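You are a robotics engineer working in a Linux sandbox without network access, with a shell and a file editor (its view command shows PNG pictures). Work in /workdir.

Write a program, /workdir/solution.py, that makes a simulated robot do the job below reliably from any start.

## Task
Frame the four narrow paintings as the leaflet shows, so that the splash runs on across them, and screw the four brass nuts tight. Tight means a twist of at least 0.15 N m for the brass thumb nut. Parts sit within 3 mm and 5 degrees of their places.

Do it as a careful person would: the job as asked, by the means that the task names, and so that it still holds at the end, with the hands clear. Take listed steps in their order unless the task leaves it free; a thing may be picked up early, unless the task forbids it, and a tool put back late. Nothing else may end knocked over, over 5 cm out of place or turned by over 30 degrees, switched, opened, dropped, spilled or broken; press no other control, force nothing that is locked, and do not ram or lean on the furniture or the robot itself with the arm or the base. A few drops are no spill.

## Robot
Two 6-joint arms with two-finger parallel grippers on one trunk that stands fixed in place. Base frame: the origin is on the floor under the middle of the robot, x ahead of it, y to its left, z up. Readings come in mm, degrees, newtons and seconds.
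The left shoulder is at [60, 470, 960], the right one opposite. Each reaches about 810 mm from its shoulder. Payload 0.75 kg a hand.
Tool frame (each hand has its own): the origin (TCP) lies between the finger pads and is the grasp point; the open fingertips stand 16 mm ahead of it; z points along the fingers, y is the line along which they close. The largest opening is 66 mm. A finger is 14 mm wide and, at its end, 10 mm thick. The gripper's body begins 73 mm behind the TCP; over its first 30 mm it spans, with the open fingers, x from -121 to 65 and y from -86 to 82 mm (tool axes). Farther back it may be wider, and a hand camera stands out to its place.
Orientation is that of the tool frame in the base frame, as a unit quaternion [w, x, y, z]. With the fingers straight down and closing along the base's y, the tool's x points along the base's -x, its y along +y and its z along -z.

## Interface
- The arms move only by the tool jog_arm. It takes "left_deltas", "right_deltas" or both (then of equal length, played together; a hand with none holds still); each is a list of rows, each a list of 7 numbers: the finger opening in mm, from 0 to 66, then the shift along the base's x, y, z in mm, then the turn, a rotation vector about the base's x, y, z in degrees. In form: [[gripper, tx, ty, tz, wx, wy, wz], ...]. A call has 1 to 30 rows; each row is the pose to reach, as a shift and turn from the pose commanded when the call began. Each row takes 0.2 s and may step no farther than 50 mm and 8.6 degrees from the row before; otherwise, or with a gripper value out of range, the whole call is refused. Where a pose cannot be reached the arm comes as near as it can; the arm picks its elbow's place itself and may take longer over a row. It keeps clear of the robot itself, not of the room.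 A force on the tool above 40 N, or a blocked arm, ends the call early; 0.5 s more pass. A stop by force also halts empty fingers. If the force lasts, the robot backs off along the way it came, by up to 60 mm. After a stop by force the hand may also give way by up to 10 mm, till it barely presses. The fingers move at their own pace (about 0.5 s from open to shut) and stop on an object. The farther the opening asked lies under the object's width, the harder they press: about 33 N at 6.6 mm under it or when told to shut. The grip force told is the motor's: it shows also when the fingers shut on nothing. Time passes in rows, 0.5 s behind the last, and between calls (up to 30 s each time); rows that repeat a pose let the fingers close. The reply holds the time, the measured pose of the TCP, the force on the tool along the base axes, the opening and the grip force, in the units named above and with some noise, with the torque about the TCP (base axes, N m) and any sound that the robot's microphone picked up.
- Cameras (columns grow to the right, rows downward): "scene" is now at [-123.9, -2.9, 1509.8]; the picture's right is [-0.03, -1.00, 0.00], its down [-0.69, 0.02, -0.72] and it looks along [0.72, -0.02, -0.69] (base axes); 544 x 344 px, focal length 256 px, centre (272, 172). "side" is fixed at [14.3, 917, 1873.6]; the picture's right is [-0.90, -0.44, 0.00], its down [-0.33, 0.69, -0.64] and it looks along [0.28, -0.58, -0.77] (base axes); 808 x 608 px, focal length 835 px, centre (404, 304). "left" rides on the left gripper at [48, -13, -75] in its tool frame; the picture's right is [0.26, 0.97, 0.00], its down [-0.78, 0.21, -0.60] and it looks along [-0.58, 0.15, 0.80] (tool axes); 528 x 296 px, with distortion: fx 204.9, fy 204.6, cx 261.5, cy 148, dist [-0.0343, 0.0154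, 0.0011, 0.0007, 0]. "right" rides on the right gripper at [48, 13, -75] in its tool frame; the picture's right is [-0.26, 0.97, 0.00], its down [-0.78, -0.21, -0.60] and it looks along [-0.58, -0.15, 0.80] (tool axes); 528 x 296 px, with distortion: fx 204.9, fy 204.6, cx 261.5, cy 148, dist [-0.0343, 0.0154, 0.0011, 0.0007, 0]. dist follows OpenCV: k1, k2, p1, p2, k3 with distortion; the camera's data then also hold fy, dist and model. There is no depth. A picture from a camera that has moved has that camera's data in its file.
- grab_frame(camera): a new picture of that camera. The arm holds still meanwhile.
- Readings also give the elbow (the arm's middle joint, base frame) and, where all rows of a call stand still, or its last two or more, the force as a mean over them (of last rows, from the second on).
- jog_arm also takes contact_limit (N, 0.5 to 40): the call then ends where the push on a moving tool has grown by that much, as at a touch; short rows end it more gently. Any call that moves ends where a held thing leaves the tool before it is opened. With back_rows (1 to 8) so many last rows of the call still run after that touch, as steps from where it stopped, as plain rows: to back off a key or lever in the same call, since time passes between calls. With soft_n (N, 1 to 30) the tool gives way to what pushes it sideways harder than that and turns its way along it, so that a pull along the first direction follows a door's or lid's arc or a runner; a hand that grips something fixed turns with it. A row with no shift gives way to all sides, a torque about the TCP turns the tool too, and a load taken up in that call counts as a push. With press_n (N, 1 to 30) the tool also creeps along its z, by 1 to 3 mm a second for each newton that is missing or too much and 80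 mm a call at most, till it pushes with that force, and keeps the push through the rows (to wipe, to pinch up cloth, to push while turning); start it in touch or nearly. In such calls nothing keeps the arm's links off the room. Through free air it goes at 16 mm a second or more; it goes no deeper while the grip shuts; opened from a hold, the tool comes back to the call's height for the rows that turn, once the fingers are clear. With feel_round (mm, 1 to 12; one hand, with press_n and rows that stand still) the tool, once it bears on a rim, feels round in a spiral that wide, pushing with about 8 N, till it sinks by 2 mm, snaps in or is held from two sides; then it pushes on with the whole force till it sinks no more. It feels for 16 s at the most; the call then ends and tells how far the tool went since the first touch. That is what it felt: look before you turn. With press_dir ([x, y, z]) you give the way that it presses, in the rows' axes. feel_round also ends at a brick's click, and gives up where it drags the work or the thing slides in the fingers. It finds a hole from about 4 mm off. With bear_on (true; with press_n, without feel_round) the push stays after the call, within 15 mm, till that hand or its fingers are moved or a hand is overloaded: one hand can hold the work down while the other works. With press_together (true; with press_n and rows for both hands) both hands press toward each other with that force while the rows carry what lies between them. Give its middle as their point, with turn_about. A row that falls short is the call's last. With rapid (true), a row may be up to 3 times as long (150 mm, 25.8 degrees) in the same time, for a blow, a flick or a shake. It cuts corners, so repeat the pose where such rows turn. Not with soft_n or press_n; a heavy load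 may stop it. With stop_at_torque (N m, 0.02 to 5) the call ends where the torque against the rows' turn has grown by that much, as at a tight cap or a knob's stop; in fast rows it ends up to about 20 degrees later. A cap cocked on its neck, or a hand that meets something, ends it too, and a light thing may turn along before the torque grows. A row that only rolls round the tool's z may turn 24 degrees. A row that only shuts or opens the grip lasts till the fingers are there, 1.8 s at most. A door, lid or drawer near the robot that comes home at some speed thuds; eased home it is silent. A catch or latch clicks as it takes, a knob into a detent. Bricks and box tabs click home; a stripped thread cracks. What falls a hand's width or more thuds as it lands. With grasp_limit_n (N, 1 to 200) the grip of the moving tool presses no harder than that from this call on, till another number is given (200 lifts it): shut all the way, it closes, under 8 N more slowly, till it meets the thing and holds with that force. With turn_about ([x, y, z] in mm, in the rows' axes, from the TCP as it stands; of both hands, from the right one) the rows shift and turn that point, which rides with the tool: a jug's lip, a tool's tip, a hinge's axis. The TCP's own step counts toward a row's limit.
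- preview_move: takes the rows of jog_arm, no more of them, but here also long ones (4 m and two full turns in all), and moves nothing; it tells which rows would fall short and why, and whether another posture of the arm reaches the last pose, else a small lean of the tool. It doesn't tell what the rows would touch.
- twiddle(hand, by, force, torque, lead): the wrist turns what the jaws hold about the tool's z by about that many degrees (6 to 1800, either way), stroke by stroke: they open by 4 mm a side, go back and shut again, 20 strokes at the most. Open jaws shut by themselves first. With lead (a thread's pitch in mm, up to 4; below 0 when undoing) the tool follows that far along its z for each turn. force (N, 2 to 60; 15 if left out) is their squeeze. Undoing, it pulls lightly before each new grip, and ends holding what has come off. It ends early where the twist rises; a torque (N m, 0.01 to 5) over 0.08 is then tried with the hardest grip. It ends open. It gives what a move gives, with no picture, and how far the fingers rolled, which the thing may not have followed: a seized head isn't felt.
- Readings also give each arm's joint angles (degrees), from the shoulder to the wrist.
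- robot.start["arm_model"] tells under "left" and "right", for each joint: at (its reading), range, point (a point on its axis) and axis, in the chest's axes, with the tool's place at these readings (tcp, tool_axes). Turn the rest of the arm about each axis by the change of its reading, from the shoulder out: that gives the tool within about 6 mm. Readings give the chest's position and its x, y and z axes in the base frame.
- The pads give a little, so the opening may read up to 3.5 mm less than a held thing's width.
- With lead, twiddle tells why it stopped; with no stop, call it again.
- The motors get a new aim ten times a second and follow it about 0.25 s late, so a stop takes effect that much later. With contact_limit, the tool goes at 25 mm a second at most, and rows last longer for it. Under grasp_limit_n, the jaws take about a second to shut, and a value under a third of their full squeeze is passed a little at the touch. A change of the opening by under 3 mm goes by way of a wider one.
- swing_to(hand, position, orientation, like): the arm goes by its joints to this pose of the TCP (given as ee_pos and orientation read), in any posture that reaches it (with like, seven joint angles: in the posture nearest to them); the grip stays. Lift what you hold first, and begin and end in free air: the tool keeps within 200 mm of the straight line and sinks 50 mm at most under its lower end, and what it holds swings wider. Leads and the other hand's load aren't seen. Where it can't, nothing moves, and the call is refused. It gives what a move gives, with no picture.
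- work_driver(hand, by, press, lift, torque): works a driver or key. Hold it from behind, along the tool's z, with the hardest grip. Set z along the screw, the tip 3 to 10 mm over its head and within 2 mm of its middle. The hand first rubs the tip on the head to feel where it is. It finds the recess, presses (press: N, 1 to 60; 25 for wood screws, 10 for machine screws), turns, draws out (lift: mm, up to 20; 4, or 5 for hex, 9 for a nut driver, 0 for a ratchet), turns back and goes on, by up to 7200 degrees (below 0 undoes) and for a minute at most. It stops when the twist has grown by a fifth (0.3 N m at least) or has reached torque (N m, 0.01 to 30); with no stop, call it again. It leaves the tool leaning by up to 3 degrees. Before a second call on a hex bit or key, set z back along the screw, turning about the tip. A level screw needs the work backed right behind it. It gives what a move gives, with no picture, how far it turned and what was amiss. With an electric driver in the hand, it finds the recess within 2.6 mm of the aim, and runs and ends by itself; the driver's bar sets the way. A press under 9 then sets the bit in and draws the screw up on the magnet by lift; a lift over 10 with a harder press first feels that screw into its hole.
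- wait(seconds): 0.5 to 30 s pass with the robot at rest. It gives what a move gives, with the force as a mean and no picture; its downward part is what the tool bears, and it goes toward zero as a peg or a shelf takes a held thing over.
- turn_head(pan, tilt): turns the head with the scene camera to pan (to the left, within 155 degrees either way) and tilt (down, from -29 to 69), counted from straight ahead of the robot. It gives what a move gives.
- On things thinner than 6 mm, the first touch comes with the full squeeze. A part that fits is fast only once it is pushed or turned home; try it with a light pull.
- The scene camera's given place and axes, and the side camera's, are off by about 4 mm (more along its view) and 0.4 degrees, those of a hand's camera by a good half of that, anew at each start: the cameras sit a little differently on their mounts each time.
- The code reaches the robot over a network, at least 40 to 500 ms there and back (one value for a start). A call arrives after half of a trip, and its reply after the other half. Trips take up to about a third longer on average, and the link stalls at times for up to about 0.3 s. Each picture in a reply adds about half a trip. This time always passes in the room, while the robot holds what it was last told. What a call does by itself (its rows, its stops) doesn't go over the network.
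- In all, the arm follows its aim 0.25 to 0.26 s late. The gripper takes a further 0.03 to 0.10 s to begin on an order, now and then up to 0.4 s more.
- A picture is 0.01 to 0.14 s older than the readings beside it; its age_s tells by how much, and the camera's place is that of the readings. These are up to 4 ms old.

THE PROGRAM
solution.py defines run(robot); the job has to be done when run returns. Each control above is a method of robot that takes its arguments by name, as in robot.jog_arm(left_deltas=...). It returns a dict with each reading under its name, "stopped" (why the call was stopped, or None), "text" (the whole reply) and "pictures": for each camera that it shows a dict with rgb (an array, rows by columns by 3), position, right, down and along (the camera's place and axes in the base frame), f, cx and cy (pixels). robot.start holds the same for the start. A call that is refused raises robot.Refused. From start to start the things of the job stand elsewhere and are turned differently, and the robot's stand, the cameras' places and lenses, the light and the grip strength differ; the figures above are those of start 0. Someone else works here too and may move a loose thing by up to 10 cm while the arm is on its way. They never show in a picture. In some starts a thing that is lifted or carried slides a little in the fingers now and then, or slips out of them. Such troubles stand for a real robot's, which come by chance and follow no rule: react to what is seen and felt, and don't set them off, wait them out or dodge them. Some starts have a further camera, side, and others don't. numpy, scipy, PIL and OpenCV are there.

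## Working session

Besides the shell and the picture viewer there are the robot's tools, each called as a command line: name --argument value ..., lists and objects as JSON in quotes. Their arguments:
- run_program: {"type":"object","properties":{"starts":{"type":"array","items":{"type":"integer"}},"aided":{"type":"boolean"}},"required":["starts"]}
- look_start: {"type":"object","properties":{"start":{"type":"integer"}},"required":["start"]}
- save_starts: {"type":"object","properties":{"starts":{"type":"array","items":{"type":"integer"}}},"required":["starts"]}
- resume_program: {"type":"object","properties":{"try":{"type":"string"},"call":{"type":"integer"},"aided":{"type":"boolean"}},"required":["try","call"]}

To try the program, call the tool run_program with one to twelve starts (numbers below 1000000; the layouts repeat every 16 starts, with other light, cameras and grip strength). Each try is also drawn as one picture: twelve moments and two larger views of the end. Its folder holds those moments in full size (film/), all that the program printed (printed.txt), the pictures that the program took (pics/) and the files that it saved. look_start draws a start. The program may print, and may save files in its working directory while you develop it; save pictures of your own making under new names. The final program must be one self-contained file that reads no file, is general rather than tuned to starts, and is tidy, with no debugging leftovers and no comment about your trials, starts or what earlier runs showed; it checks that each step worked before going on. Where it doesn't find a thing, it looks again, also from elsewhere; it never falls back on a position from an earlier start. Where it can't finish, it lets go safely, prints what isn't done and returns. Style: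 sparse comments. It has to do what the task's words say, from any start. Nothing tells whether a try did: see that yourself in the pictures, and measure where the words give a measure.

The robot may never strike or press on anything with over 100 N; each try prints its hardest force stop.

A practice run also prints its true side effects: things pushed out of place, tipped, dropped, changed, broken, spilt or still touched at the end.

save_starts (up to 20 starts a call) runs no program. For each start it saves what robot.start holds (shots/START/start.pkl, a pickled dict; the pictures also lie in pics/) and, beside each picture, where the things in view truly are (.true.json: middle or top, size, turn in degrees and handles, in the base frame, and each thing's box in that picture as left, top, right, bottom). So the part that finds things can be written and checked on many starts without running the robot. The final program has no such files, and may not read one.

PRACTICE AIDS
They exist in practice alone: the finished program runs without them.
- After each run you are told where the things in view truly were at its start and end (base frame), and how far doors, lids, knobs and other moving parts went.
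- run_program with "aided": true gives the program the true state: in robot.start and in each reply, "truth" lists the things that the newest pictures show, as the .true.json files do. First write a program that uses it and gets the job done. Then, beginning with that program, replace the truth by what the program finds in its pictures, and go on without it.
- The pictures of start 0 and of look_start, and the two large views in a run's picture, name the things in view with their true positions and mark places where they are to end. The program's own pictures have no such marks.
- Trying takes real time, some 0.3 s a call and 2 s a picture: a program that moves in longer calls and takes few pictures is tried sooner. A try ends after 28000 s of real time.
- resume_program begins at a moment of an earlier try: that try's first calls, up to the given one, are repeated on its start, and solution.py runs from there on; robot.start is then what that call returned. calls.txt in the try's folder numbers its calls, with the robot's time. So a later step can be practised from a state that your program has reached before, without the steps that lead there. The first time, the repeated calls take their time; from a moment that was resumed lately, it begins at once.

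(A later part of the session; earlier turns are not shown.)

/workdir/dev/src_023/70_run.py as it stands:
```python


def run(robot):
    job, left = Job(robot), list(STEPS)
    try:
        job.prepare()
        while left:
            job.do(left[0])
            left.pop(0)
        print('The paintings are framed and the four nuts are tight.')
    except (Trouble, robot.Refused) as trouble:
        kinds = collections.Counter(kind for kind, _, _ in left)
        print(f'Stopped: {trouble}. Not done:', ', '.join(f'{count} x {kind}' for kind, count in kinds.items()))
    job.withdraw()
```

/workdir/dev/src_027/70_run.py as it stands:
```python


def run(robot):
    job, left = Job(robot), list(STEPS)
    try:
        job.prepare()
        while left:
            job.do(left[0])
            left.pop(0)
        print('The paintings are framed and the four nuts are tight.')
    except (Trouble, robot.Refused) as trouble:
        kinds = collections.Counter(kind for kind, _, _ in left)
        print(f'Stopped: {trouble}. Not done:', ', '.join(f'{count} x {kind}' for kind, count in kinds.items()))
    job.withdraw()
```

```bash
cd /workdir; wc -l dev/src/*; ls
```

```text
  103 dev/src/00_geometry.py
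  162 dev/src/10_shapes.py
  279 dev/src/20_vision.py
   57 dev/src/25_splash.py
  210 dev/src/30_arm.py
   75 dev/src/40_calibrate.py
  124 dev/src/45_bench.py
  222 dev/src/50_plan.py
  678 dev/src/60_job.py
   13 dev/src/70_run.py
 1923 total
__pycache__
data
dev
pics
runs
shots
solution.py
start0
```

```bash
cd /workdir; cat dev/src/60_job.py
```

```text
# ---------------------------------------------------------------- the job

STUD_TIP, NUT_ON_STUD, FIRST_TURN, STROKE = 9, 6, 32, 326
ASIDE = [(0, 0), (0, 0), (2, 0), (-2, 0), (0, 2), (0, -2)]
NUT_GRASP = flat(0, 0, 5 + 15.7) @ DOWN


@dataclass
class Joint:
    """How a part goes onto its pegs, block or studs."""
    entry: float  # how far above its seat it first meets them
    reach: float  # from its middle to where it meets them
    lead: float  # how much lower the near end goes in
    home: float  # how far above its seat it may be let go
    slack: float  # and how much more where it sticks

    @property
    def ends(self):
        return np.array([(-self.reach, 0, 0), (self.reach, 0, 0)])

    def lifted(self, heights):
        """The part's pose in its seat with its ends at these heights."""
        return pose((0, 0, np.mean(heights)), (0, np.degrees((heights[0] - heights[1]) / (2 * self.reach)), 0))

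    @property
    def perches(self):
        return [self.lifted(self.entry * np.array(ends)) for ends in ((1, 1), (1, 0), (0, 1))]


JOINTS = {'block': Joint(11, 40, 0, 2.5, 1.5), 'painting': Joint(12, 65, 0, 3, 1.5),
          'long rail': Joint(33, 144.5, 11, 3, 5), 'short rail': Joint(21, 97, 11, 3, 5)}


class Job:
    def __init__(self, robot):
        self.robot = robot
        self.arms = [Arm(robot, side) for side in ('left', 'right')]
        self.board = flat(450, 0, MAT_TOP)
        self.bench = Bench(self.board)
        self.parts = []
        self.tints = {}
        self.move = None
        self.setbacks = 0

    # ------------------------------------------------------------ looking

    def sorted_colours(self, view, camera):
        seen = view.mat_tint(self.bench.ground(self.bench.mat))
        self.tints[camera] = max(self.tints.get(camera, (1, (0.14, 0.17))), seen, key=lambda t: t[0])
        view.sort_colours(self.tints[camera][1], self.bench.ground(self.bench.area))
        return view

    def look(self, arm, margin=4):
        return self.sorted_colours(arm.look(margin), arm.side)

    def overview(self):
        for arm in self.arms:
            self.park(arm)
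        return self.sorted_colours(View(self.robot.grab_frame(camera='scene')['pictures']['scene']), 'scene')

    def find_frame(self, view):
        """Finds the board, with all that is mounted on it, anywhere in the head's picture."""
        if any('rail' in part.kind and part.state == 'mounted' for part in self.parts):
            view.colours['dark'] = np.maximum(view.colours['dark'], view.colours['rail'])
        places = grid(np.arange(300, 620, 15), span(300, 15), [MAT_TOP], np.arange(-90, 90, 10))
        best = places[rate(view, 'board', places, 18).argmax()]
        place, score = climb(functools.partial(rate, view, 'board', margin=7), best, [(6, 4), (3, 2), (1.5, 1)])
        found = best_fit(self.fit_frame(view, flat(*place) @ pose((x, 0, 0)), 5, (2, 2)) for x in (0, -7, -14, 7))
        note('frame', place.round(), '%.2f' % score, found.pose[:3, 3].round(), 'm%.2f' % found.match)
        if score < 0.4 or found.match < 0.4:
            raise Trouble('the backboard was not found')
        self.shift_board(found.pose)

    def calibrate(self, arm):
        calibration, count, arm.error = Calibration(arm, self.board), 0, np.zeros(len(DOUBT))
        arm.move(flat(400, 430 * arm.sign, 900, -60 * arm.sign) @ DOWN)
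        calibration.add_fingers(self.look(arm, margin=None))
        for yaw, lean, distance in SIGHTINGS:
            target = apply(self.board, (0, 40 * arm.sign, 0))
            T = sighting(arm, target, yaw * arm.sign, (lean[0] * arm.sign, lean[1]), distance)
            if arm.reaches(T):
                arm.move(T)
                count += calibration.add_board(self.look(arm), first=not count)
        if count < 4 or calibration.spread > 2:
            raise Trouble(f'the {arm.side} arm could not be calibrated')
        arm.move(arm.rest)

    def prepare(self):
        """Finds the board, calibrates both arms against it and finds the parts."""
        for arm in self.arms:
            arm.swing(arm.rest)
        for pan, tilt in ((0, 50), (12, 46), (-12, 54), (0, 42)):
            self.robot.turn_head(pan=pan, tilt=tilt)
            try:
                self.find_frame(self.overview())
                self.bench = Bench(self.board)
                for arm in self.arms:
                    self.calibrate(arm)
                return self.survey()
            except Trouble as trouble:
                note('TROUBLE', trouble)
                reason = trouble
        raise reason

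    def survey(self):
        self.parts = self.bench.detect(self.overview(), self.board)

    def others(self, part):
        return [other for other in self.parts if other is not part and other.state != 'lost']

    def solids(self, part):
        return [(BOARD, self.board)] + [(other.shape, other.pose) for other in self.others(part)]

    def shift_board(self, T):
        T = flat(*T[:2, 3], MAT_TOP, yaw_of(T))
        for part in self.parts:
            if part.state in ('staged', 'mounted'):
                part.pose = T @ inv(self.board) @ part.pose
        self.board = T

    def fit_frame(self, view, guess, doubt, radii=(6, 4, 2, 2)):
        members = [(BOARD, np.eye(4))] + [(p.on_board, inv(self.board) @ p.pose) for p in self.parts if p.state == 'mounted']
        hiding = [(p.shape, p.pose) for p in self.others(None) if p.state != 'mounted']
        return fit(view, members, guess, [doubt, doubt, 1, 0.25, 0.25, 0.3 * doubt], radii, hiding)

    def track_board(self, view):
        """Fits the board with all that is mounted on it; gives its pose as this view has it."""
        for reach, turn in ((6, 2), (18, 4)):
            offsets = sorted(grid(span(reach, 6), span(reach, 6), span(turn, turn)), key=np.linalg.norm)
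            found = best_fit(self.fit_frame(view, self.board @ flat(x, y, 0, yaw), 2) for x, y, yaw in offsets)
            if found.match > 0.8 and found.ends > 0.65:
                break
        if found.match < 0.7 or found.merit < 0.65:
            raise FrameMoved('the frame is not where it was')
        self.shift_board(found.pose)
        return found.pose

    def candidates(self, part, view, area):
        """Places that look like the part, leaving out known parts that look alike."""
        outlines = lambda colour: [apply(p.pose, p.shape.corners) for p in self.others(part) if p.shape.colours[0] == colour]
        view = view.without(outlines(part.shape.colours[0]) * (part.panel is None), 1)
        if part.name == 'nut':
            brass, painted = view.colours['brass'], view.without(outlines('canvas'), 1).free < view.free
            view.colours = {'brass': np.where(painted, 0.4 * brass + 0.6 * view.colours['shaded brass'], brass)}
        return [T for _, T in self.bench.candidates(view, part.name, part.panel, area, self.solids(part))]

    def locate(self, part, view):
        """Finds the part in a hand's picture, near where it was thought to be."""
        if part.state == 'staged' and part.name != 'nut' and self.confirm(part, view, least=0.8):
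            return True
        for radius in (25, 120):
            for T in self.candidates(part, view, part.pose[:2, 3] + [[-radius], [radius]])[:3]:
                if self.confirm(part, view, self.bench.lies(view, part.name, T, self.solids(part))):
                    return True
        return False

    def is_other(self, part, view, found):
        """Whether the fit has caught a known part of the same kind, another panel, or gold paint for a nut."""
        shape = SHAPES[found.kind]
        core = apply(found.pose, grid(np.linspace(-0.4, 0.4, 9) * shape.length, [0], [shape.height / 2]))
        near = 11 if part.name == 'nut' else 2
        if any(np.mean(distance_to(other.shape.boxes, apply(inv(other.pose), core)) < near) > 0.4
               for other in self.others(part) if other.name == part.name):
            return True
        if part.name == 'nut' and plan_distance('board', self.board, core[4:5])[0] < -25:
            return view.read(view.colours['shaded brass'], view.project(core[4] + grid(*[span(6, 3)] * 3))).mean() < 0.15
        return part.panel is not None and panel_misfit(view, found.pose).argmin() != 2 * part.panel

    def confirm(self, part, view, guesses=None, least=0.6):
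        """Fits the part's edges, starting from each guess (kind, pose); tells whether it is there."""
        solids, nut = self.solids(part), part.name == 'nut'
        guesses = guesses or (self.bench.lies(view, 'nut', levelled(part.pose), solids) if nut else [(part.kind, part.pose)])
        rivals = [guess for guess in guesses if guess[0] != part.kind]
        found = self.bench.best_lie(view, [guess for guess in guesses if guess[0] == part.kind] or guesses, solids)
        hollow = hollowness(view, found.pose @ pose((0, 0, 16))) if found.kind == 'nut' else 0
        note('first', found.kind, 'm%.2f e%.2f h%.2f' % (found.match, found.ends, hollow))
        if rivals and (found.match < least or part.state != 'loose' and (found.merit < 0.9 or hollow > 0.2)):
            rival = self.bench.best_lie(view, rivals, solids)
            note('rival', rival.kind, 'm%.2f e%.2f' % (rival.match, rival.ends))
            if rival.merit > found.merit + 0.09 and (rival.merit > 0.8 or found.match < least):
                found = rival
        middle = apply(found.pose, [(0, 0, SHAPES[found.kind].height / 2)])
        note('seen', found.kind, middle[0].round(), 'y%.0f t%.0f m%.2f e%.2f' % (yaw_of(found.pose), tilt_of(found.pose), found.match, found.ends))
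        if found.match < least or found.ends < 0.5 or found.seen < 30 or self.is_other(part, view, found):
            return False
        if part.name in HOLES:
            self.tell_way_up(part, view, found)
        part.kind, part.pose = found.kind, found.pose
        if nut:
            part.pose = flat(*middle[0] - (0, 0, part.shape.height / 2), yaw_of(found.pose))
        return True

    def tell_way_up(self, part, view, found):
        """Corrects the fit of a block or nut by whether the face that shows has the underside's holes."""
        T, height = found.pose @ SHAPES[found.kind].upright, SHAPES[part.name].height
        facing = T[:3, 2] @ unit(view.eye - T[:3, 3])
        spots = [T @ pose((x, 0, height * (facing > 0))) for x in HOLES[part.name]]
        hollows = [hollowness(view, spot) for spot in spots if abs(facing) > 0.25 and view.sees(spot[:3, 3])]
        note('face %.2f' % facing, np.round(hollows, 2))
        if hollows and (min(hollows) > 0.28 or min(hollows) < 0.16 and abs(facing) > 0.5):
            reverse = (min(hollows) > 0.28) == (facing > 0)
        else:
            reverse = T[:3, 2] @ (part.pose @ part.shape.upright)[:3, 2] < -0.5
        if reverse and 'fallen' in found.kind:
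            found.pose = found.pose @ flat(0, 0, 0, 180)
        elif reverse:
            found.kind = 'upturned ' + part.name if found.kind == part.name else part.name

    def inspect(self, part, move=None):
        """Looks at the part from close by; it is lost if it is not there."""
        arm = move.arm if move else self.arms[int(part.pose[1, 3] < 0)]
        toward = unit(part.pose[:3, 3] - arm.shoulder) @ part.pose[:3, 0]
        arm.grip = 66
        self.travel(arm, lookout(arm, part, move.taking if move else levelled(part.pose) @ flat(0, 0, 0, 180 * (toward < 0)) @ DOWN))
        view = self.look(arm)
        if not self.locate(part, view):
            part.state = 'lost'
            return False
        for other in self.others(part):
            if other.state == 'loose' and other.name != 'nut' and apart(part.kind, part.pose, other.kind, other.pose) < 30:
                self.confirm(other, view, least=0.75)
        return True

    def wide_views(self, near):
        """Pictures of the bench from the head, and then from the hands, beginning near the given point."""
        yield self.overview()
        targets = apply(self.bench.origin, grid((-40, 130, 290), (-480, -160, 160, 480), [MAT_TOP]))
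        for target in sorted(targets, key=lambda target: np.linalg.norm(target - near)):
            arm = self.arms[int(target[1] < 0)]
            arm.grip = 66
            self.travel(arm, sighting(arm, target, 0, (0, 0), 330))
            yield self.look(arm)

    def leads(self, part):
        """Places that look like a lost part from afar; for a nut, those on the gold paintings come last."""
        later = []
        for view in self.wide_views(part.pose[:3, 3]):
            view.cover([self.bench.leaflet] * bool(view.eye[2] > 1300), 0)
            places = self.candidates(part, view, self.bench.area)
            painted = [part.name == 'nut' and plan_distance('board', self.board, T[None, :3, 3])[0] < -25 for T in places]
            later += list(itertools.compress(places, painted))[:2]
            yield from list(itertools.compress(places, np.logical_not(painted)))[:3]
        yield from later

    def search(self, part):
        """Looks for a lost part from close by, wherever something looks like it."""
        tried = []
        for T in self.leads(part):
            if all(np.linalg.norm(T[:2, 3] - place) > 20 for place in tried):
                tried.append(T[:2, 3])
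                part.kind, part.pose = part.name, T
                note('try', part.kind, T[:3, 3].round())
                if self.inspect(part):
                    part.state = 'staged'
                    return

    def find_held(self, move, view):
        """Corrects the grasp by what the hand's camera sees of the held part."""
        part, arm = move.part, move.arm
        if arm.opening < part.shape.width - 5:
            raise Trouble(f'a {part.name} slipped from the fingers')
        pinch = pose(apply(move.grasp, (3.6, 0, 10)))
        guess, sigma = arm.tool @ inv(move.grasp) @ pinch, [3, 0.3, 2, 1, 3, 0.5]
        slides = [(0, 0, 0), (-5, 0, 0), (5, 0, 0), (0, -5, 0), (0, 0, 4), (0, 0, -4), (-10, 0, 0), (10, 0, 0),
                  (-17, 0, 0), (17, 0, 0), (0, 0, 10), (0, 0, 16), (0, 0, 22), (10, 0, 10), (25, 0, 6)]
        found = best_fit(fit(view, [(part.shape, inv(pinch))], guess @ pose((x, 0, z), (0, pitch, 0)), sigma, (10, 6, 4, 2, 2))
                         for x, z, pitch in slides)
        if found.match > 0.6:
            move.grasp = pinch @ inv(found.pose) @ arm.tool
        part.pose = arm.tool @ inv(move.grasp)

    def check_seat(self, arm, part, rivals=()):
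        """Looks whether the part lies in its seat rather than shifted as in one of the rivals, if need be twice."""
        above = lookout(arm, part, arm.tool)
        for T in (above, arm.within_reach(raised(above @ pose((-25, 0, 0), (0, 0, np.sign(arm.q[5]) * arm.sign * 40)), 25))):
            self.travel(arm, T)
            view, seat = self.look(arm), inv(self.board) @ part.pose
            goal = self.track_board(view) @ seat
            if part.kind == 'nut':
                return find_stud(view, raised(goal, RAIL_TOP - seat[2, 3])) is None
< truncated lines 281-375 >
... little and lifts them; going aside first, they push a tipped part over."""
        self.move = None
        arm.set_grip(min(66, max(arm.grip, arm.opening + (3.2 if np.any(aside) else 5))))
        if np.any(aside):
            arm.move(raised(moved(arm.tool, aside), -2), step=6)
        arm.move(arm.within_reach(raised(arm.tool, 21)))
        arm.grip = 66

    def hover(self, move, seat, height):
        """Takes the held part over the seat and looks; gives the picture and the board's pose in it."""
        self.travel(move.arm, move.arm.within_reach(move.carried(raised(self.board @ seat, height) @ move.grasp)))
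        view = self.look(move.arm)
        self.find_held(move, view)
        return view, self.track_board(view) if plan_distance('board', np.eye(4), seat[None, :3, 3])[0] < 0 else self.board

    def put(self, move):
        """Sets the held part on its seat or stage and lets go; tells whether it lies on its seat."""
        arm, part = move.arm, move.part
        seat = inv(self.board) @ move.goal
        if not move.final:
            goal = self.hover(move, seat, 30)[1] @ seat
            arm.move(raised(goal, 4) @ move.grasp)
            arm.move(raised(goal, -2) @ move.grasp, step=8)
        elif part.kind == 'nut':
            self.hang(move, seat)
            seat = raised(seat, NUT_ON_STUD)
        else:
            self.insert(move, seat)
        part.pose, part.state = self.board @ seat, 'staged'
        if tilt_of(part.pose) > 40:
            part.kind = part.name if 'fallen' in part.kind else 'fallen ' + part.name
            part.pose = moved(levelled(part.pose), 18 * unit(part.pose[:3, 2] * (1, 1, 0)))
            part.pose[2, 3] = self.bench.height(part.pose[None, :3, 3])[0]
        self.release(arm, move.shove)
        return move.final and (part.kind == 'nut' or self.check_seat(arm, part))

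    def insert(self, move, seat):
        """Lowers the held part step by step; where it sticks, the wrist feels about.

        A rail goes in near end first. Till then its far end is skewed off its stud, on which it would jam.
        """
        arm, part, joint = move.arm, move.part, JOINTS[move.part.kind]
        board = self.hover(move, seat, joint.entry + 30)[1]
        tilt, entered, skew = np.array([0, joint.lead]), joint.entry - (5.5 if joint.lead else 3.5), 0

        def at(heights, aside=(0, 0)):
            shift = flat(aside[0], aside[1] + skew / 2, 0, np.degrees(skew / (2 * joint.reach)))
            return board @ seat @ shift @ joint.lifted(heights) @ move.grasp

        def watch():
            """The ends of the part, from their places in the seat."""
            nonlocal board
            view = self.look(arm)
            self.find_held(move, view)
            found = best_fit((self.fit_frame(view, board @ pose((x, y, 0)), 1)
                              for x, y in ((0, 0), (4, 0), (-4, 0), (0, 4), (0, -4))), 0.75, 0.5)
            board = found.pose if found.match > 0.75 else board
            self.shift_board(board)
            E = apply(inv(board @ seat) @ part.pose, joint.ends) - joint.ends
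            note('>', ' '.join('%.1f' % v for v in (*E[0], *E[1, 1:])), 'm%.2f' % found.match)
            return apply(inv(board @ seat) @ part.pose, joint.ends) - joint.ends

        for _ in range(3):
            arm.move(at(joint.entry + 4 + tilt))
            if abs(watch()[:, :2]).max() < 3.5:
                break
        heights, stuck, astray = joint.entry + 3 + tilt, 0, False
        if joint.lead:
            skew = 6.5 * np.sign(seat[:3, 1] @ seat[:3, 3])
            arm.move(at(heights))
        arm.settle(at(heights), apply(inv(move.grasp), joint.ends[:1]), 0.7)
        for _ in range(24):
            seeking = heights[0] > entered
            if (skew or astray) and not seeking:
                skew, stuck, goal = 0, 0, np.array([max(heights[0], joint.entry - 14), joint.entry + 3])
                arm.move(at(goal))
            elif stuck:
                high = (heights > heights.max() - 3) | seeking
                start = min(heights[0], joint.entry + 1) + 2.5 + tilt if seeking else heights + 2.5 * high
                goal, aside = np.minimum(start - 7.5 * high, heights), np.array(ASIDE[stuck - 1]) * seeking
                goal = goal[0] + tilt if seeking else goal
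                on_stud = not seeking and heights[1] > entered
                arm.move(at(start, aside))
                arm.feel(at(start, aside), at(goal, aside), 0.5 if on_stud and joint.lead else 2,
                         0 if seeking and joint.lead else min(1, 45 * (1 + stuck * on_stud) / joint.reach))
            else:
                goal = heights[0] - 10 + tilt if seeking else np.minimum(heights, max(heights.max() - 11, -2))
                goal = np.maximum(goal, joint.home - 5)
                arm.move(at(goal), step=4)
            note('w' if stuck else 'd')
            _, across, heights = watch().T
            astray = joint.lead and abs(across[1]) > 6 and heights[1] < entered
            if not astray and heights.max() < joint.home + joint.slack * min(stuck, 1):
                return
            lag = heights - goal
            stuck = stuck + 1 if (lag[0] if seeking else lag.max()) > 3 + (not stuck) else 0
            if stuck > len(ASIDE):
                break
        if joint.lead and heights.min() < entered:
            move.origin = None
        raise Trouble(f'a {part.kind} does not go in')

    # ------------------------------------------------------------ the nuts

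    def hang(self, move, seat):
        """Sets the held nut on its stud and starts the thread. It sinks lower there than beside the stud's middle."""
        arm = move.arm
        at = lambda height, aside=0: raised(goal, height) @ move.grasp @ pose((0, aside, 0))
        height = lambda: (inv(goal) @ arm.tool @ inv(move.grasp))[2, 3]
        for attempt in range(5):
            view, board = self.hover(move, seat, 50 + 5 * attempt)
            stud = find_stud(view, board @ seat)
            goal = board @ seat if stud is None else stud
            note('stud', 'none' if stud is None else gap(board @ seat, goal)[:2].round(1))
            arm.move(at(STUD_TIP + 6, 6))
            arm.move(at(STUD_TIP - 7, 6), step=4)
            rim, ray = height(), view.eye - goal[:3, 3]
            goal = moved(goal, np.clip(rim - STUD_TIP, -4, 4) * ray / ray[2] * (1, 1, 0))
            goal = moved(goal, 2 * unit(ray * (1, 1, 0)) * (0, 0, 1, -1, 0)[attempt])
            arm.move(at(rim + 4, 6), at(rim + 4))
            arm.settle(at(rim + 3), apply(inv(move.grasp), np.zeros((1, 3))), 0.6)
            arm.move(at(rim - 7), step=4)
            note('rim %.1f down %.1f' % (rim, rim - height()))
            if height() > rim - 2.5:
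                arm.move(at(rim + 1.5))
                arm.feel(at(rim + 1.5), at(rim - 7), 2, 0)
                note('felt %.1f' % (rim - height()))
            if self.starts_thread(move):
                return
        raise Trouble('a nut does not go onto its stud')

    def starts_thread(self, move):
        """Turns the held nut a little and tries it with a light pull: if it is fast, it stays with the frame."""
        arm = move.arm
        nut = levelled(arm.tool @ inv(move.grasp))
        way = [nut @ flat(0, 0, -4, -turn) @ inv(nut) @ arm.tool for turn in np.linspace(0, FIRST_TURN, 9)]
        arm.follow([np.clip(arm.joints(T), *JOINT_RANGE) for T in way], pressing=True)
        low, before = arm.tool, self.look(arm)
        arm.move(raised(low, 9), step=4)
        note('pull %.1f' % (arm.tool - low)[2, 3])
        if (arm.tool - low)[2, 3] > 3.5:
            before.cover([apply(nut, move.part.shape.corners)], 8)
            points = apply(nut, grid(span(50, 2), span(50, 2), [-NUT_ON_STUD]))
            if not comes_along(points[plan_distance('board', self.board, points) < 4], before, self.look(arm)):
                return False
        arm.move(low, step=4)
        return True

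    def plumb(self, seat):
        """The arm for turning the nut at this seat, and how far it is from reaching it with ease."""
        lack = lambda arm: arm.stretch(self.board @ seat @ NUT_GRASP) - 576
        arm = min(self.arms, key=lack)
        return arm, lack(arm)

    def bring_in_reach(self, seat):
        """Pushes the frame round from the other side till the seat is in reach from straight above."""
        if self.plumb(seat)[1] < 0:
            return
        side = -np.sign(seat[1, 3])
        arm = self.arms[int(side < 0)]
        at = lambda out: self.board @ flat(80, side * (162 + out), 28, -90 * side) @ DOWN
        arm.grip = 4
        self.travel(arm, raised(at(12), 45))
        arm.move(at(12))
        for _ in range(10):
            depth = min(self.plumb(seat)[1] + 2, 7)
            arm.move(at(-depth - 6), step=4)
            view, guess = self.look(arm), self.board @ flat(0, -0.65 * depth * side, 0, -0.25 * depth * side)
            found = best_fit((self.fit_frame(view, guess @ pose((0, y, 0)), 2) for y in (0, -4, 4, -8, 8)), 0.8, 0)
            self.shift_board(found.pose if found.match > 0.6 else guess)
            note('pushed', self.board[:2, 3].round(), '%.1f lack %.1f' % (yaw_of(self.board), self.plumb(seat)[1]))
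            if self.plumb(seat)[1] < -2 or found.match <= 0.6:
                break
        arm.move(at(8), raised(at(8), 40))
        arm.grip = 66
        self.travel(arm, sighting(arm, apply(self.board, (0, 70 * side, 30)), 0, (0, 0), 260))
        self.track_board(self.look(arm))
        if self.plumb(seat)[1] > 8:
            raise Trouble('a stud is out of reach')

    def screw(self, nut, seat):
        """Turns the nut down in long strokes, till a slow turn meets more than the twist that is asked for."""
        arm = self.plumb(seat)[0]
        back = STROKE / 2 * arm.sign
        grasp = NUT_GRASP @ flat(0, 0, 0, arm.sign * (arm.joints(self.board @ seat @ NUT_GRASP)[5] - back))
        arm.grip = 40
        self.travel(arm, raised(self.board @ seat, 45) @ grasp)
        tool = self.track_board(self.look(arm)) @ seat @ grasp

        def turn(to, step, twist):
            """One stroke; tells whether the twist ended it."""
            arm.roll(back, 23, openings=(29, 0))
            if abs(arm.opening - 20) > 2.5:
                raise Trouble('a nut was not gripped well')
            free = arm.roll(to, step, stop_at_torque=twist)
            nut.turns += abs(arm.q[5] - back) / 360
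            return not free

        def spin():
            return any(turn(-back, 20, 0.1) for _ in range(9))

        def test(twist):
            return turn(back - 40 * arm.sign, 2, twist)

        def astride(action, *args):
            arm.move(raised(tool, 20), tool)
            arm.settle(tool, np.zeros((1, 3)), 0.7)
            resisted = action(*args)
            self.release(arm)
            arm.swing(raised(arm.tool, 5))
            arm.grip = 40
            return resisted

        for twist in (0.22, 0.19, 0.17):
            if astride(spin) and nut.turns > 4 and astride(test, twist):
                nut.pose = self.board @ seat
                return
        raise Trouble('a nut did not get tight')

    # ------------------------------------------------------------ step by step

    def recover(self, part, seat):
        """Finds a lost part; one that slipped over its seat may have fallen into it."""
        if np.linalg.norm((part.pose - self.board @ seat)[:2, 3]) < 15 and part.kind == part.name:
            part.pose, part.state = raised(self.board @ seat, NUT_ON_STUD * (part.kind == 'nut')), 'staged'
            rivals = JOINTS[part.kind].perches if part.kind in JOINTS else ()
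            seated = self.check_seat(self.arms[int(part.pose[1, 3] < 0)], part, rivals)
            part.state = 'mounted' if seated else 'lost'
        if part.state == 'lost':
            self.search(part)

    def place(self, kind, seat, panel):
        """Brings a part to the seat, unless one is there."""
        parts = [part for part in self.parts if (part.name, part.panel) == (kind, panel)]
        for _ in range(7):
            for part in parts:
                if part.state == 'lost':
                    self.recover(part, seat)
                if part.state == 'mounted' and np.linalg.norm((part.pose - self.board @ seat)[:2, 3]) < 9:
                    return part
            ready = [p for p in parts if p.state == 'staged'] or [p for p in parts if p.state == 'loose']
            if not ready:
                raise Trouble(f'a {kind} was not found')
            self.fetch(ready, seat)
            move = self.move
            if self.put(move):
                move.part.state = 'mounted'
        raise Trouble(f'a {kind} does not stay in its place')

    def mount(self, kind, seat, panel):
        """Does a step. A painting that was mounted before is looked at anew, since it is easily knocked askew."""
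        for part in self.parts:
            if part.kind == 'painting' and (part.panel, part.state) == (panel, 'mounted'):
                part.state = 'lost'
        if kind != 'nut':
            return self.place(kind, seat, panel)
        self.bring_in_reach(seat)
        nut = self.place(kind, seat, panel)
        try:
            self.screw(nut, seat)
        except Trouble:
            arm = self.plumb(seat)[0]
            self.release(arm)
            if not self.check_seat(arm, nut):
                nut.state = 'lost'
            raise

    def let_go(self, lay_back):
        move = self.move
        if move and move.origin and lay_back and move.arm.opening > move.part.shape.width - 5:
            state, T = move.origin
            self.travel(move.arm, move.carried(raised(T, 25) @ move.grasp))
            self.find_held(move, self.look(move.arm))
            move.arm.move(raised(T, 8) @ move.grasp, raised(T, -2) @ move.grasp, step=8)
            move.part.pose, move.part.state = T, state
        elif move:
            move.part.pose, move.part.state = move.arm.tool @ inv(move.grasp), 'lost'
        for arm in self.arms:
            if np.linalg.norm((arm.tool - arm.rest)[:3, 3]) > 30:
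                self.release(arm)
                self.park(arm)
                arm.swing(arm.rest)

    def withdraw(self):
        """Lays a held part back where it was taken, and takes the hands away."""
        for attempt in range(5):
            try:
                return self.let_go(lay_back=attempt < 3)
            except (Trouble, self.robot.Refused) as trouble:
                note('TROUBLE in withdraw', trouble)
                continue

    def do(self, step):
        trouble = None
        for self.setbacks in range(8):
            try:
                if isinstance(trouble, FrameMoved):
                    self.find_frame(self.overview())
                return self.mount(*step)
            except (Trouble, self.robot.Refused) as error:
                note('TROUBLE', error)
                trouble = error
                self.withdraw()
        raise trouble
```

```bash
cd /workdir; sed -n 278,378p dev/src/60_job.py; cat dev/src/70_run.py
```

```text
            goal = self.track_board(view) @ seat
            if part.kind == 'nut':
                return find_stud(view, raised(goal, RAIL_TOP - seat[2, 3])) is None
            found, *shifted = (fit(view, [(part.on_board, np.eye(4))], goal @ shift, [1.2, 1.2, 0.8, 0.4, 0.3, 0.6],
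                                   others=self.solids(part)) for shift in (np.eye(4), *rivals))
            note('put', gap(goal, found.pose).round(1), 'm%.2f' % found.match, '%.2f' % found.merit, ['%.2f' % f.merit for f in shifted])
            if any(rival.merit > found.merit + 0.03 for rival in shifted):
                return False
            if found.match > 0.78 and np.linalg.norm(gap(goal, found.pose)[:2]) < 3.5:
                return True
        return False

    # ------------------------------------------------------------ moving

    def travel(self, arm, goal):
        """Up, across above everything, and down to the goal."""
        for other in self.arms:
            if other is not arm and goal is not arm.rest:
                self.park(other)
        top = max(apply(T, shape.corners)[:, 2].max() for shape, T in self.solids(self.move and self.move.part))
        top += 25 * any(part.state == 'lost' and not self.move for part in self.parts)
        height = top + 14 + (self.move.grasp[2, 3] if self.move else 25)
        ends = [raised(T, max(0, height - T[2, 3])) for T in (arm.tool, goal)]
        limit = self.bench.origin[0, 3] + 170
        across = np.linalg.norm((ends[0] - ends[1])[:2, 3]) > 60
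        inside = [moved(T, (limit - T[0, 3], 0, 0)) for T in ends if across and T[0, 3] > limit + 30]
        way = [self.move.carried(T) if self.move and across else T for T in (ends[0], *inside, ends[1])]
        stops = [arm.within_reach(T) for T in (ends[0], *way)] + [goal]
        stops = [B for A, B in zip([arm.tool] + stops, stops) if not np.allclose(A, B, atol=1e-3)]
        if stops:
            arm.move(*stops)

    def park(self, arm):
        if np.linalg.norm((arm.tool - arm.rest)[:3, 3]) > 30:
            self.travel(arm, arm.rest)

    def planner(self, part):
        return Planner(self.arms, self.bench, self.board, part, self.solids(part), max(0, self.setbacks - 1))

    def plan(self, parts, seat, seen=()):
        """The best move of any of the parts, or None; those that were seen from close by are preferred."""
        seat, parts = self.board @ seat, sorted(parts, key=lambda part: part not in seen)
        upright = [self.planner(part) for part in parts if part.kind == part.name]
        moves = [move for p in upright if not self.aslant(p.part) and (move := p.direct(p.part.pose, seat))]
        if not moves or min(move.cost for move in moves) > 11:
            moves += itertools.islice(filter(None, (p.by_stage(seat, p.stages()) for p in upright)), 1)
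        moves = moves or [move for part in parts if part.kind != part.name and (move := self.planner(part).tipping())]
        return min(moves, key=lambda move: move.cost - 2 * (move.part in seen), default=None)

    def aslant(self, part):
        """A nut that lies on an edge has to be set down and taken anew."""
        if part.kind != 'nut':
            return False
        rim, core = (self.bench.height(apply(part.pose, lathe([(radius, 0)])), self.solids(part)) for radius in (11, 4))
        return rim.max() > core.min() + 2

    def choose(self, parts, seat):
        """Looks at the parts from close by, till the best move is that of a part which was seen so."""
        seen = []
        while not (move := self.plan(parts, seat, seen)) or move.part not in seen:
            if len(seen) == len(parts):
                raise Trouble(f'no {parts[0].name} can be reached')
            seen.append(move.part if move else next(part for part in parts if part not in seen))
            if not self.inspect(seen[-1], move):
                raise Trouble(f'a {parts[0].name} is not where it was')
        return move

    def fetch(self, parts, seat):
        """Picks up one of the parts."""
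        for _ in range(3):
            move = self.choose(parts, seat)
            arm, part, planner = move.arm, move.part, self.planner(move.part)
            openings = [min(66, part.shape.width + extra) for extra in (18, 13, 8, 5)]
            arm.grip = max(openings, key=lambda opening: min(planner.room(move.taking[None], opening)[0], 2.5))
            self.travel(arm, raised(move.taking, 32))
            kind, before = part.kind, part.pose
            if self.confirm(part, self.look(arm)) and part.kind == kind and np.linalg.norm(gap(before, part.pose)[3:]) < 12:
                break
            parts = [part]
        else:
            part.state = 'lost'
            raise Trouble(f'a {part.name} could not be made out')
        arm.move(raised(move.taking, 20), move.taking)
        for lower in (2, 4):
            if (arm.tool - move.taking)[2, 3] > 2.2 and arm.reply[arm.side + '_contact_force'][2] < 12:
                arm.move(raised(move.taking, -lower))
        arm.set_grip(0)
        slip = gap(move.taking, arm.tool)
        note('grip %.1f' % arm.opening, slip[:3].round(1))
        if not -4.5 < arm.opening - part.shape.width < 1.5 or (arm.tool - move.taking)[2, 3] > 5:
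            part.state = 'lost'
            raise Trouble(f'a {part.name} was not gripped well')
        move.grasp = move.grasp @ pose(slip[:3] * (1, 0, 1), slip[3:] * (0, 1, 0))
        move.origin = (part.state, arm.tool @ inv(move.grasp))
        part.state, part.turns, self.move = 'held', 0, move

    def release(self, arm, aside=(0, 0, 0)):
        """Opens the fingers a little and lifts them; going aside first, they push a tipped part over."""
        self.move = None
        arm.set_grip(min(66, max(arm.grip, arm.opening + (3.2 if np.any(aside) else 5))))
        if np.any(aside):
def run(robot):
    job, left = Job(robot), set(ORDER)
    try:
        job.prepare()
        for number in ORDER:
            left.add(number)
            job.do(STEPS[number])
            left.remove(number)
        print('The paintings are framed and the four nuts are tight.')
    except (Trouble, robot.Refused) as trouble:
        kinds = collections.Counter(STEPS[number][0] for number in sorted(left))
        print(f'Stopped: {trouble}. Not done:', ', '.join(f'{count} x {kind}' for kind, count in kinds.items()))
    job.withdraw()
```

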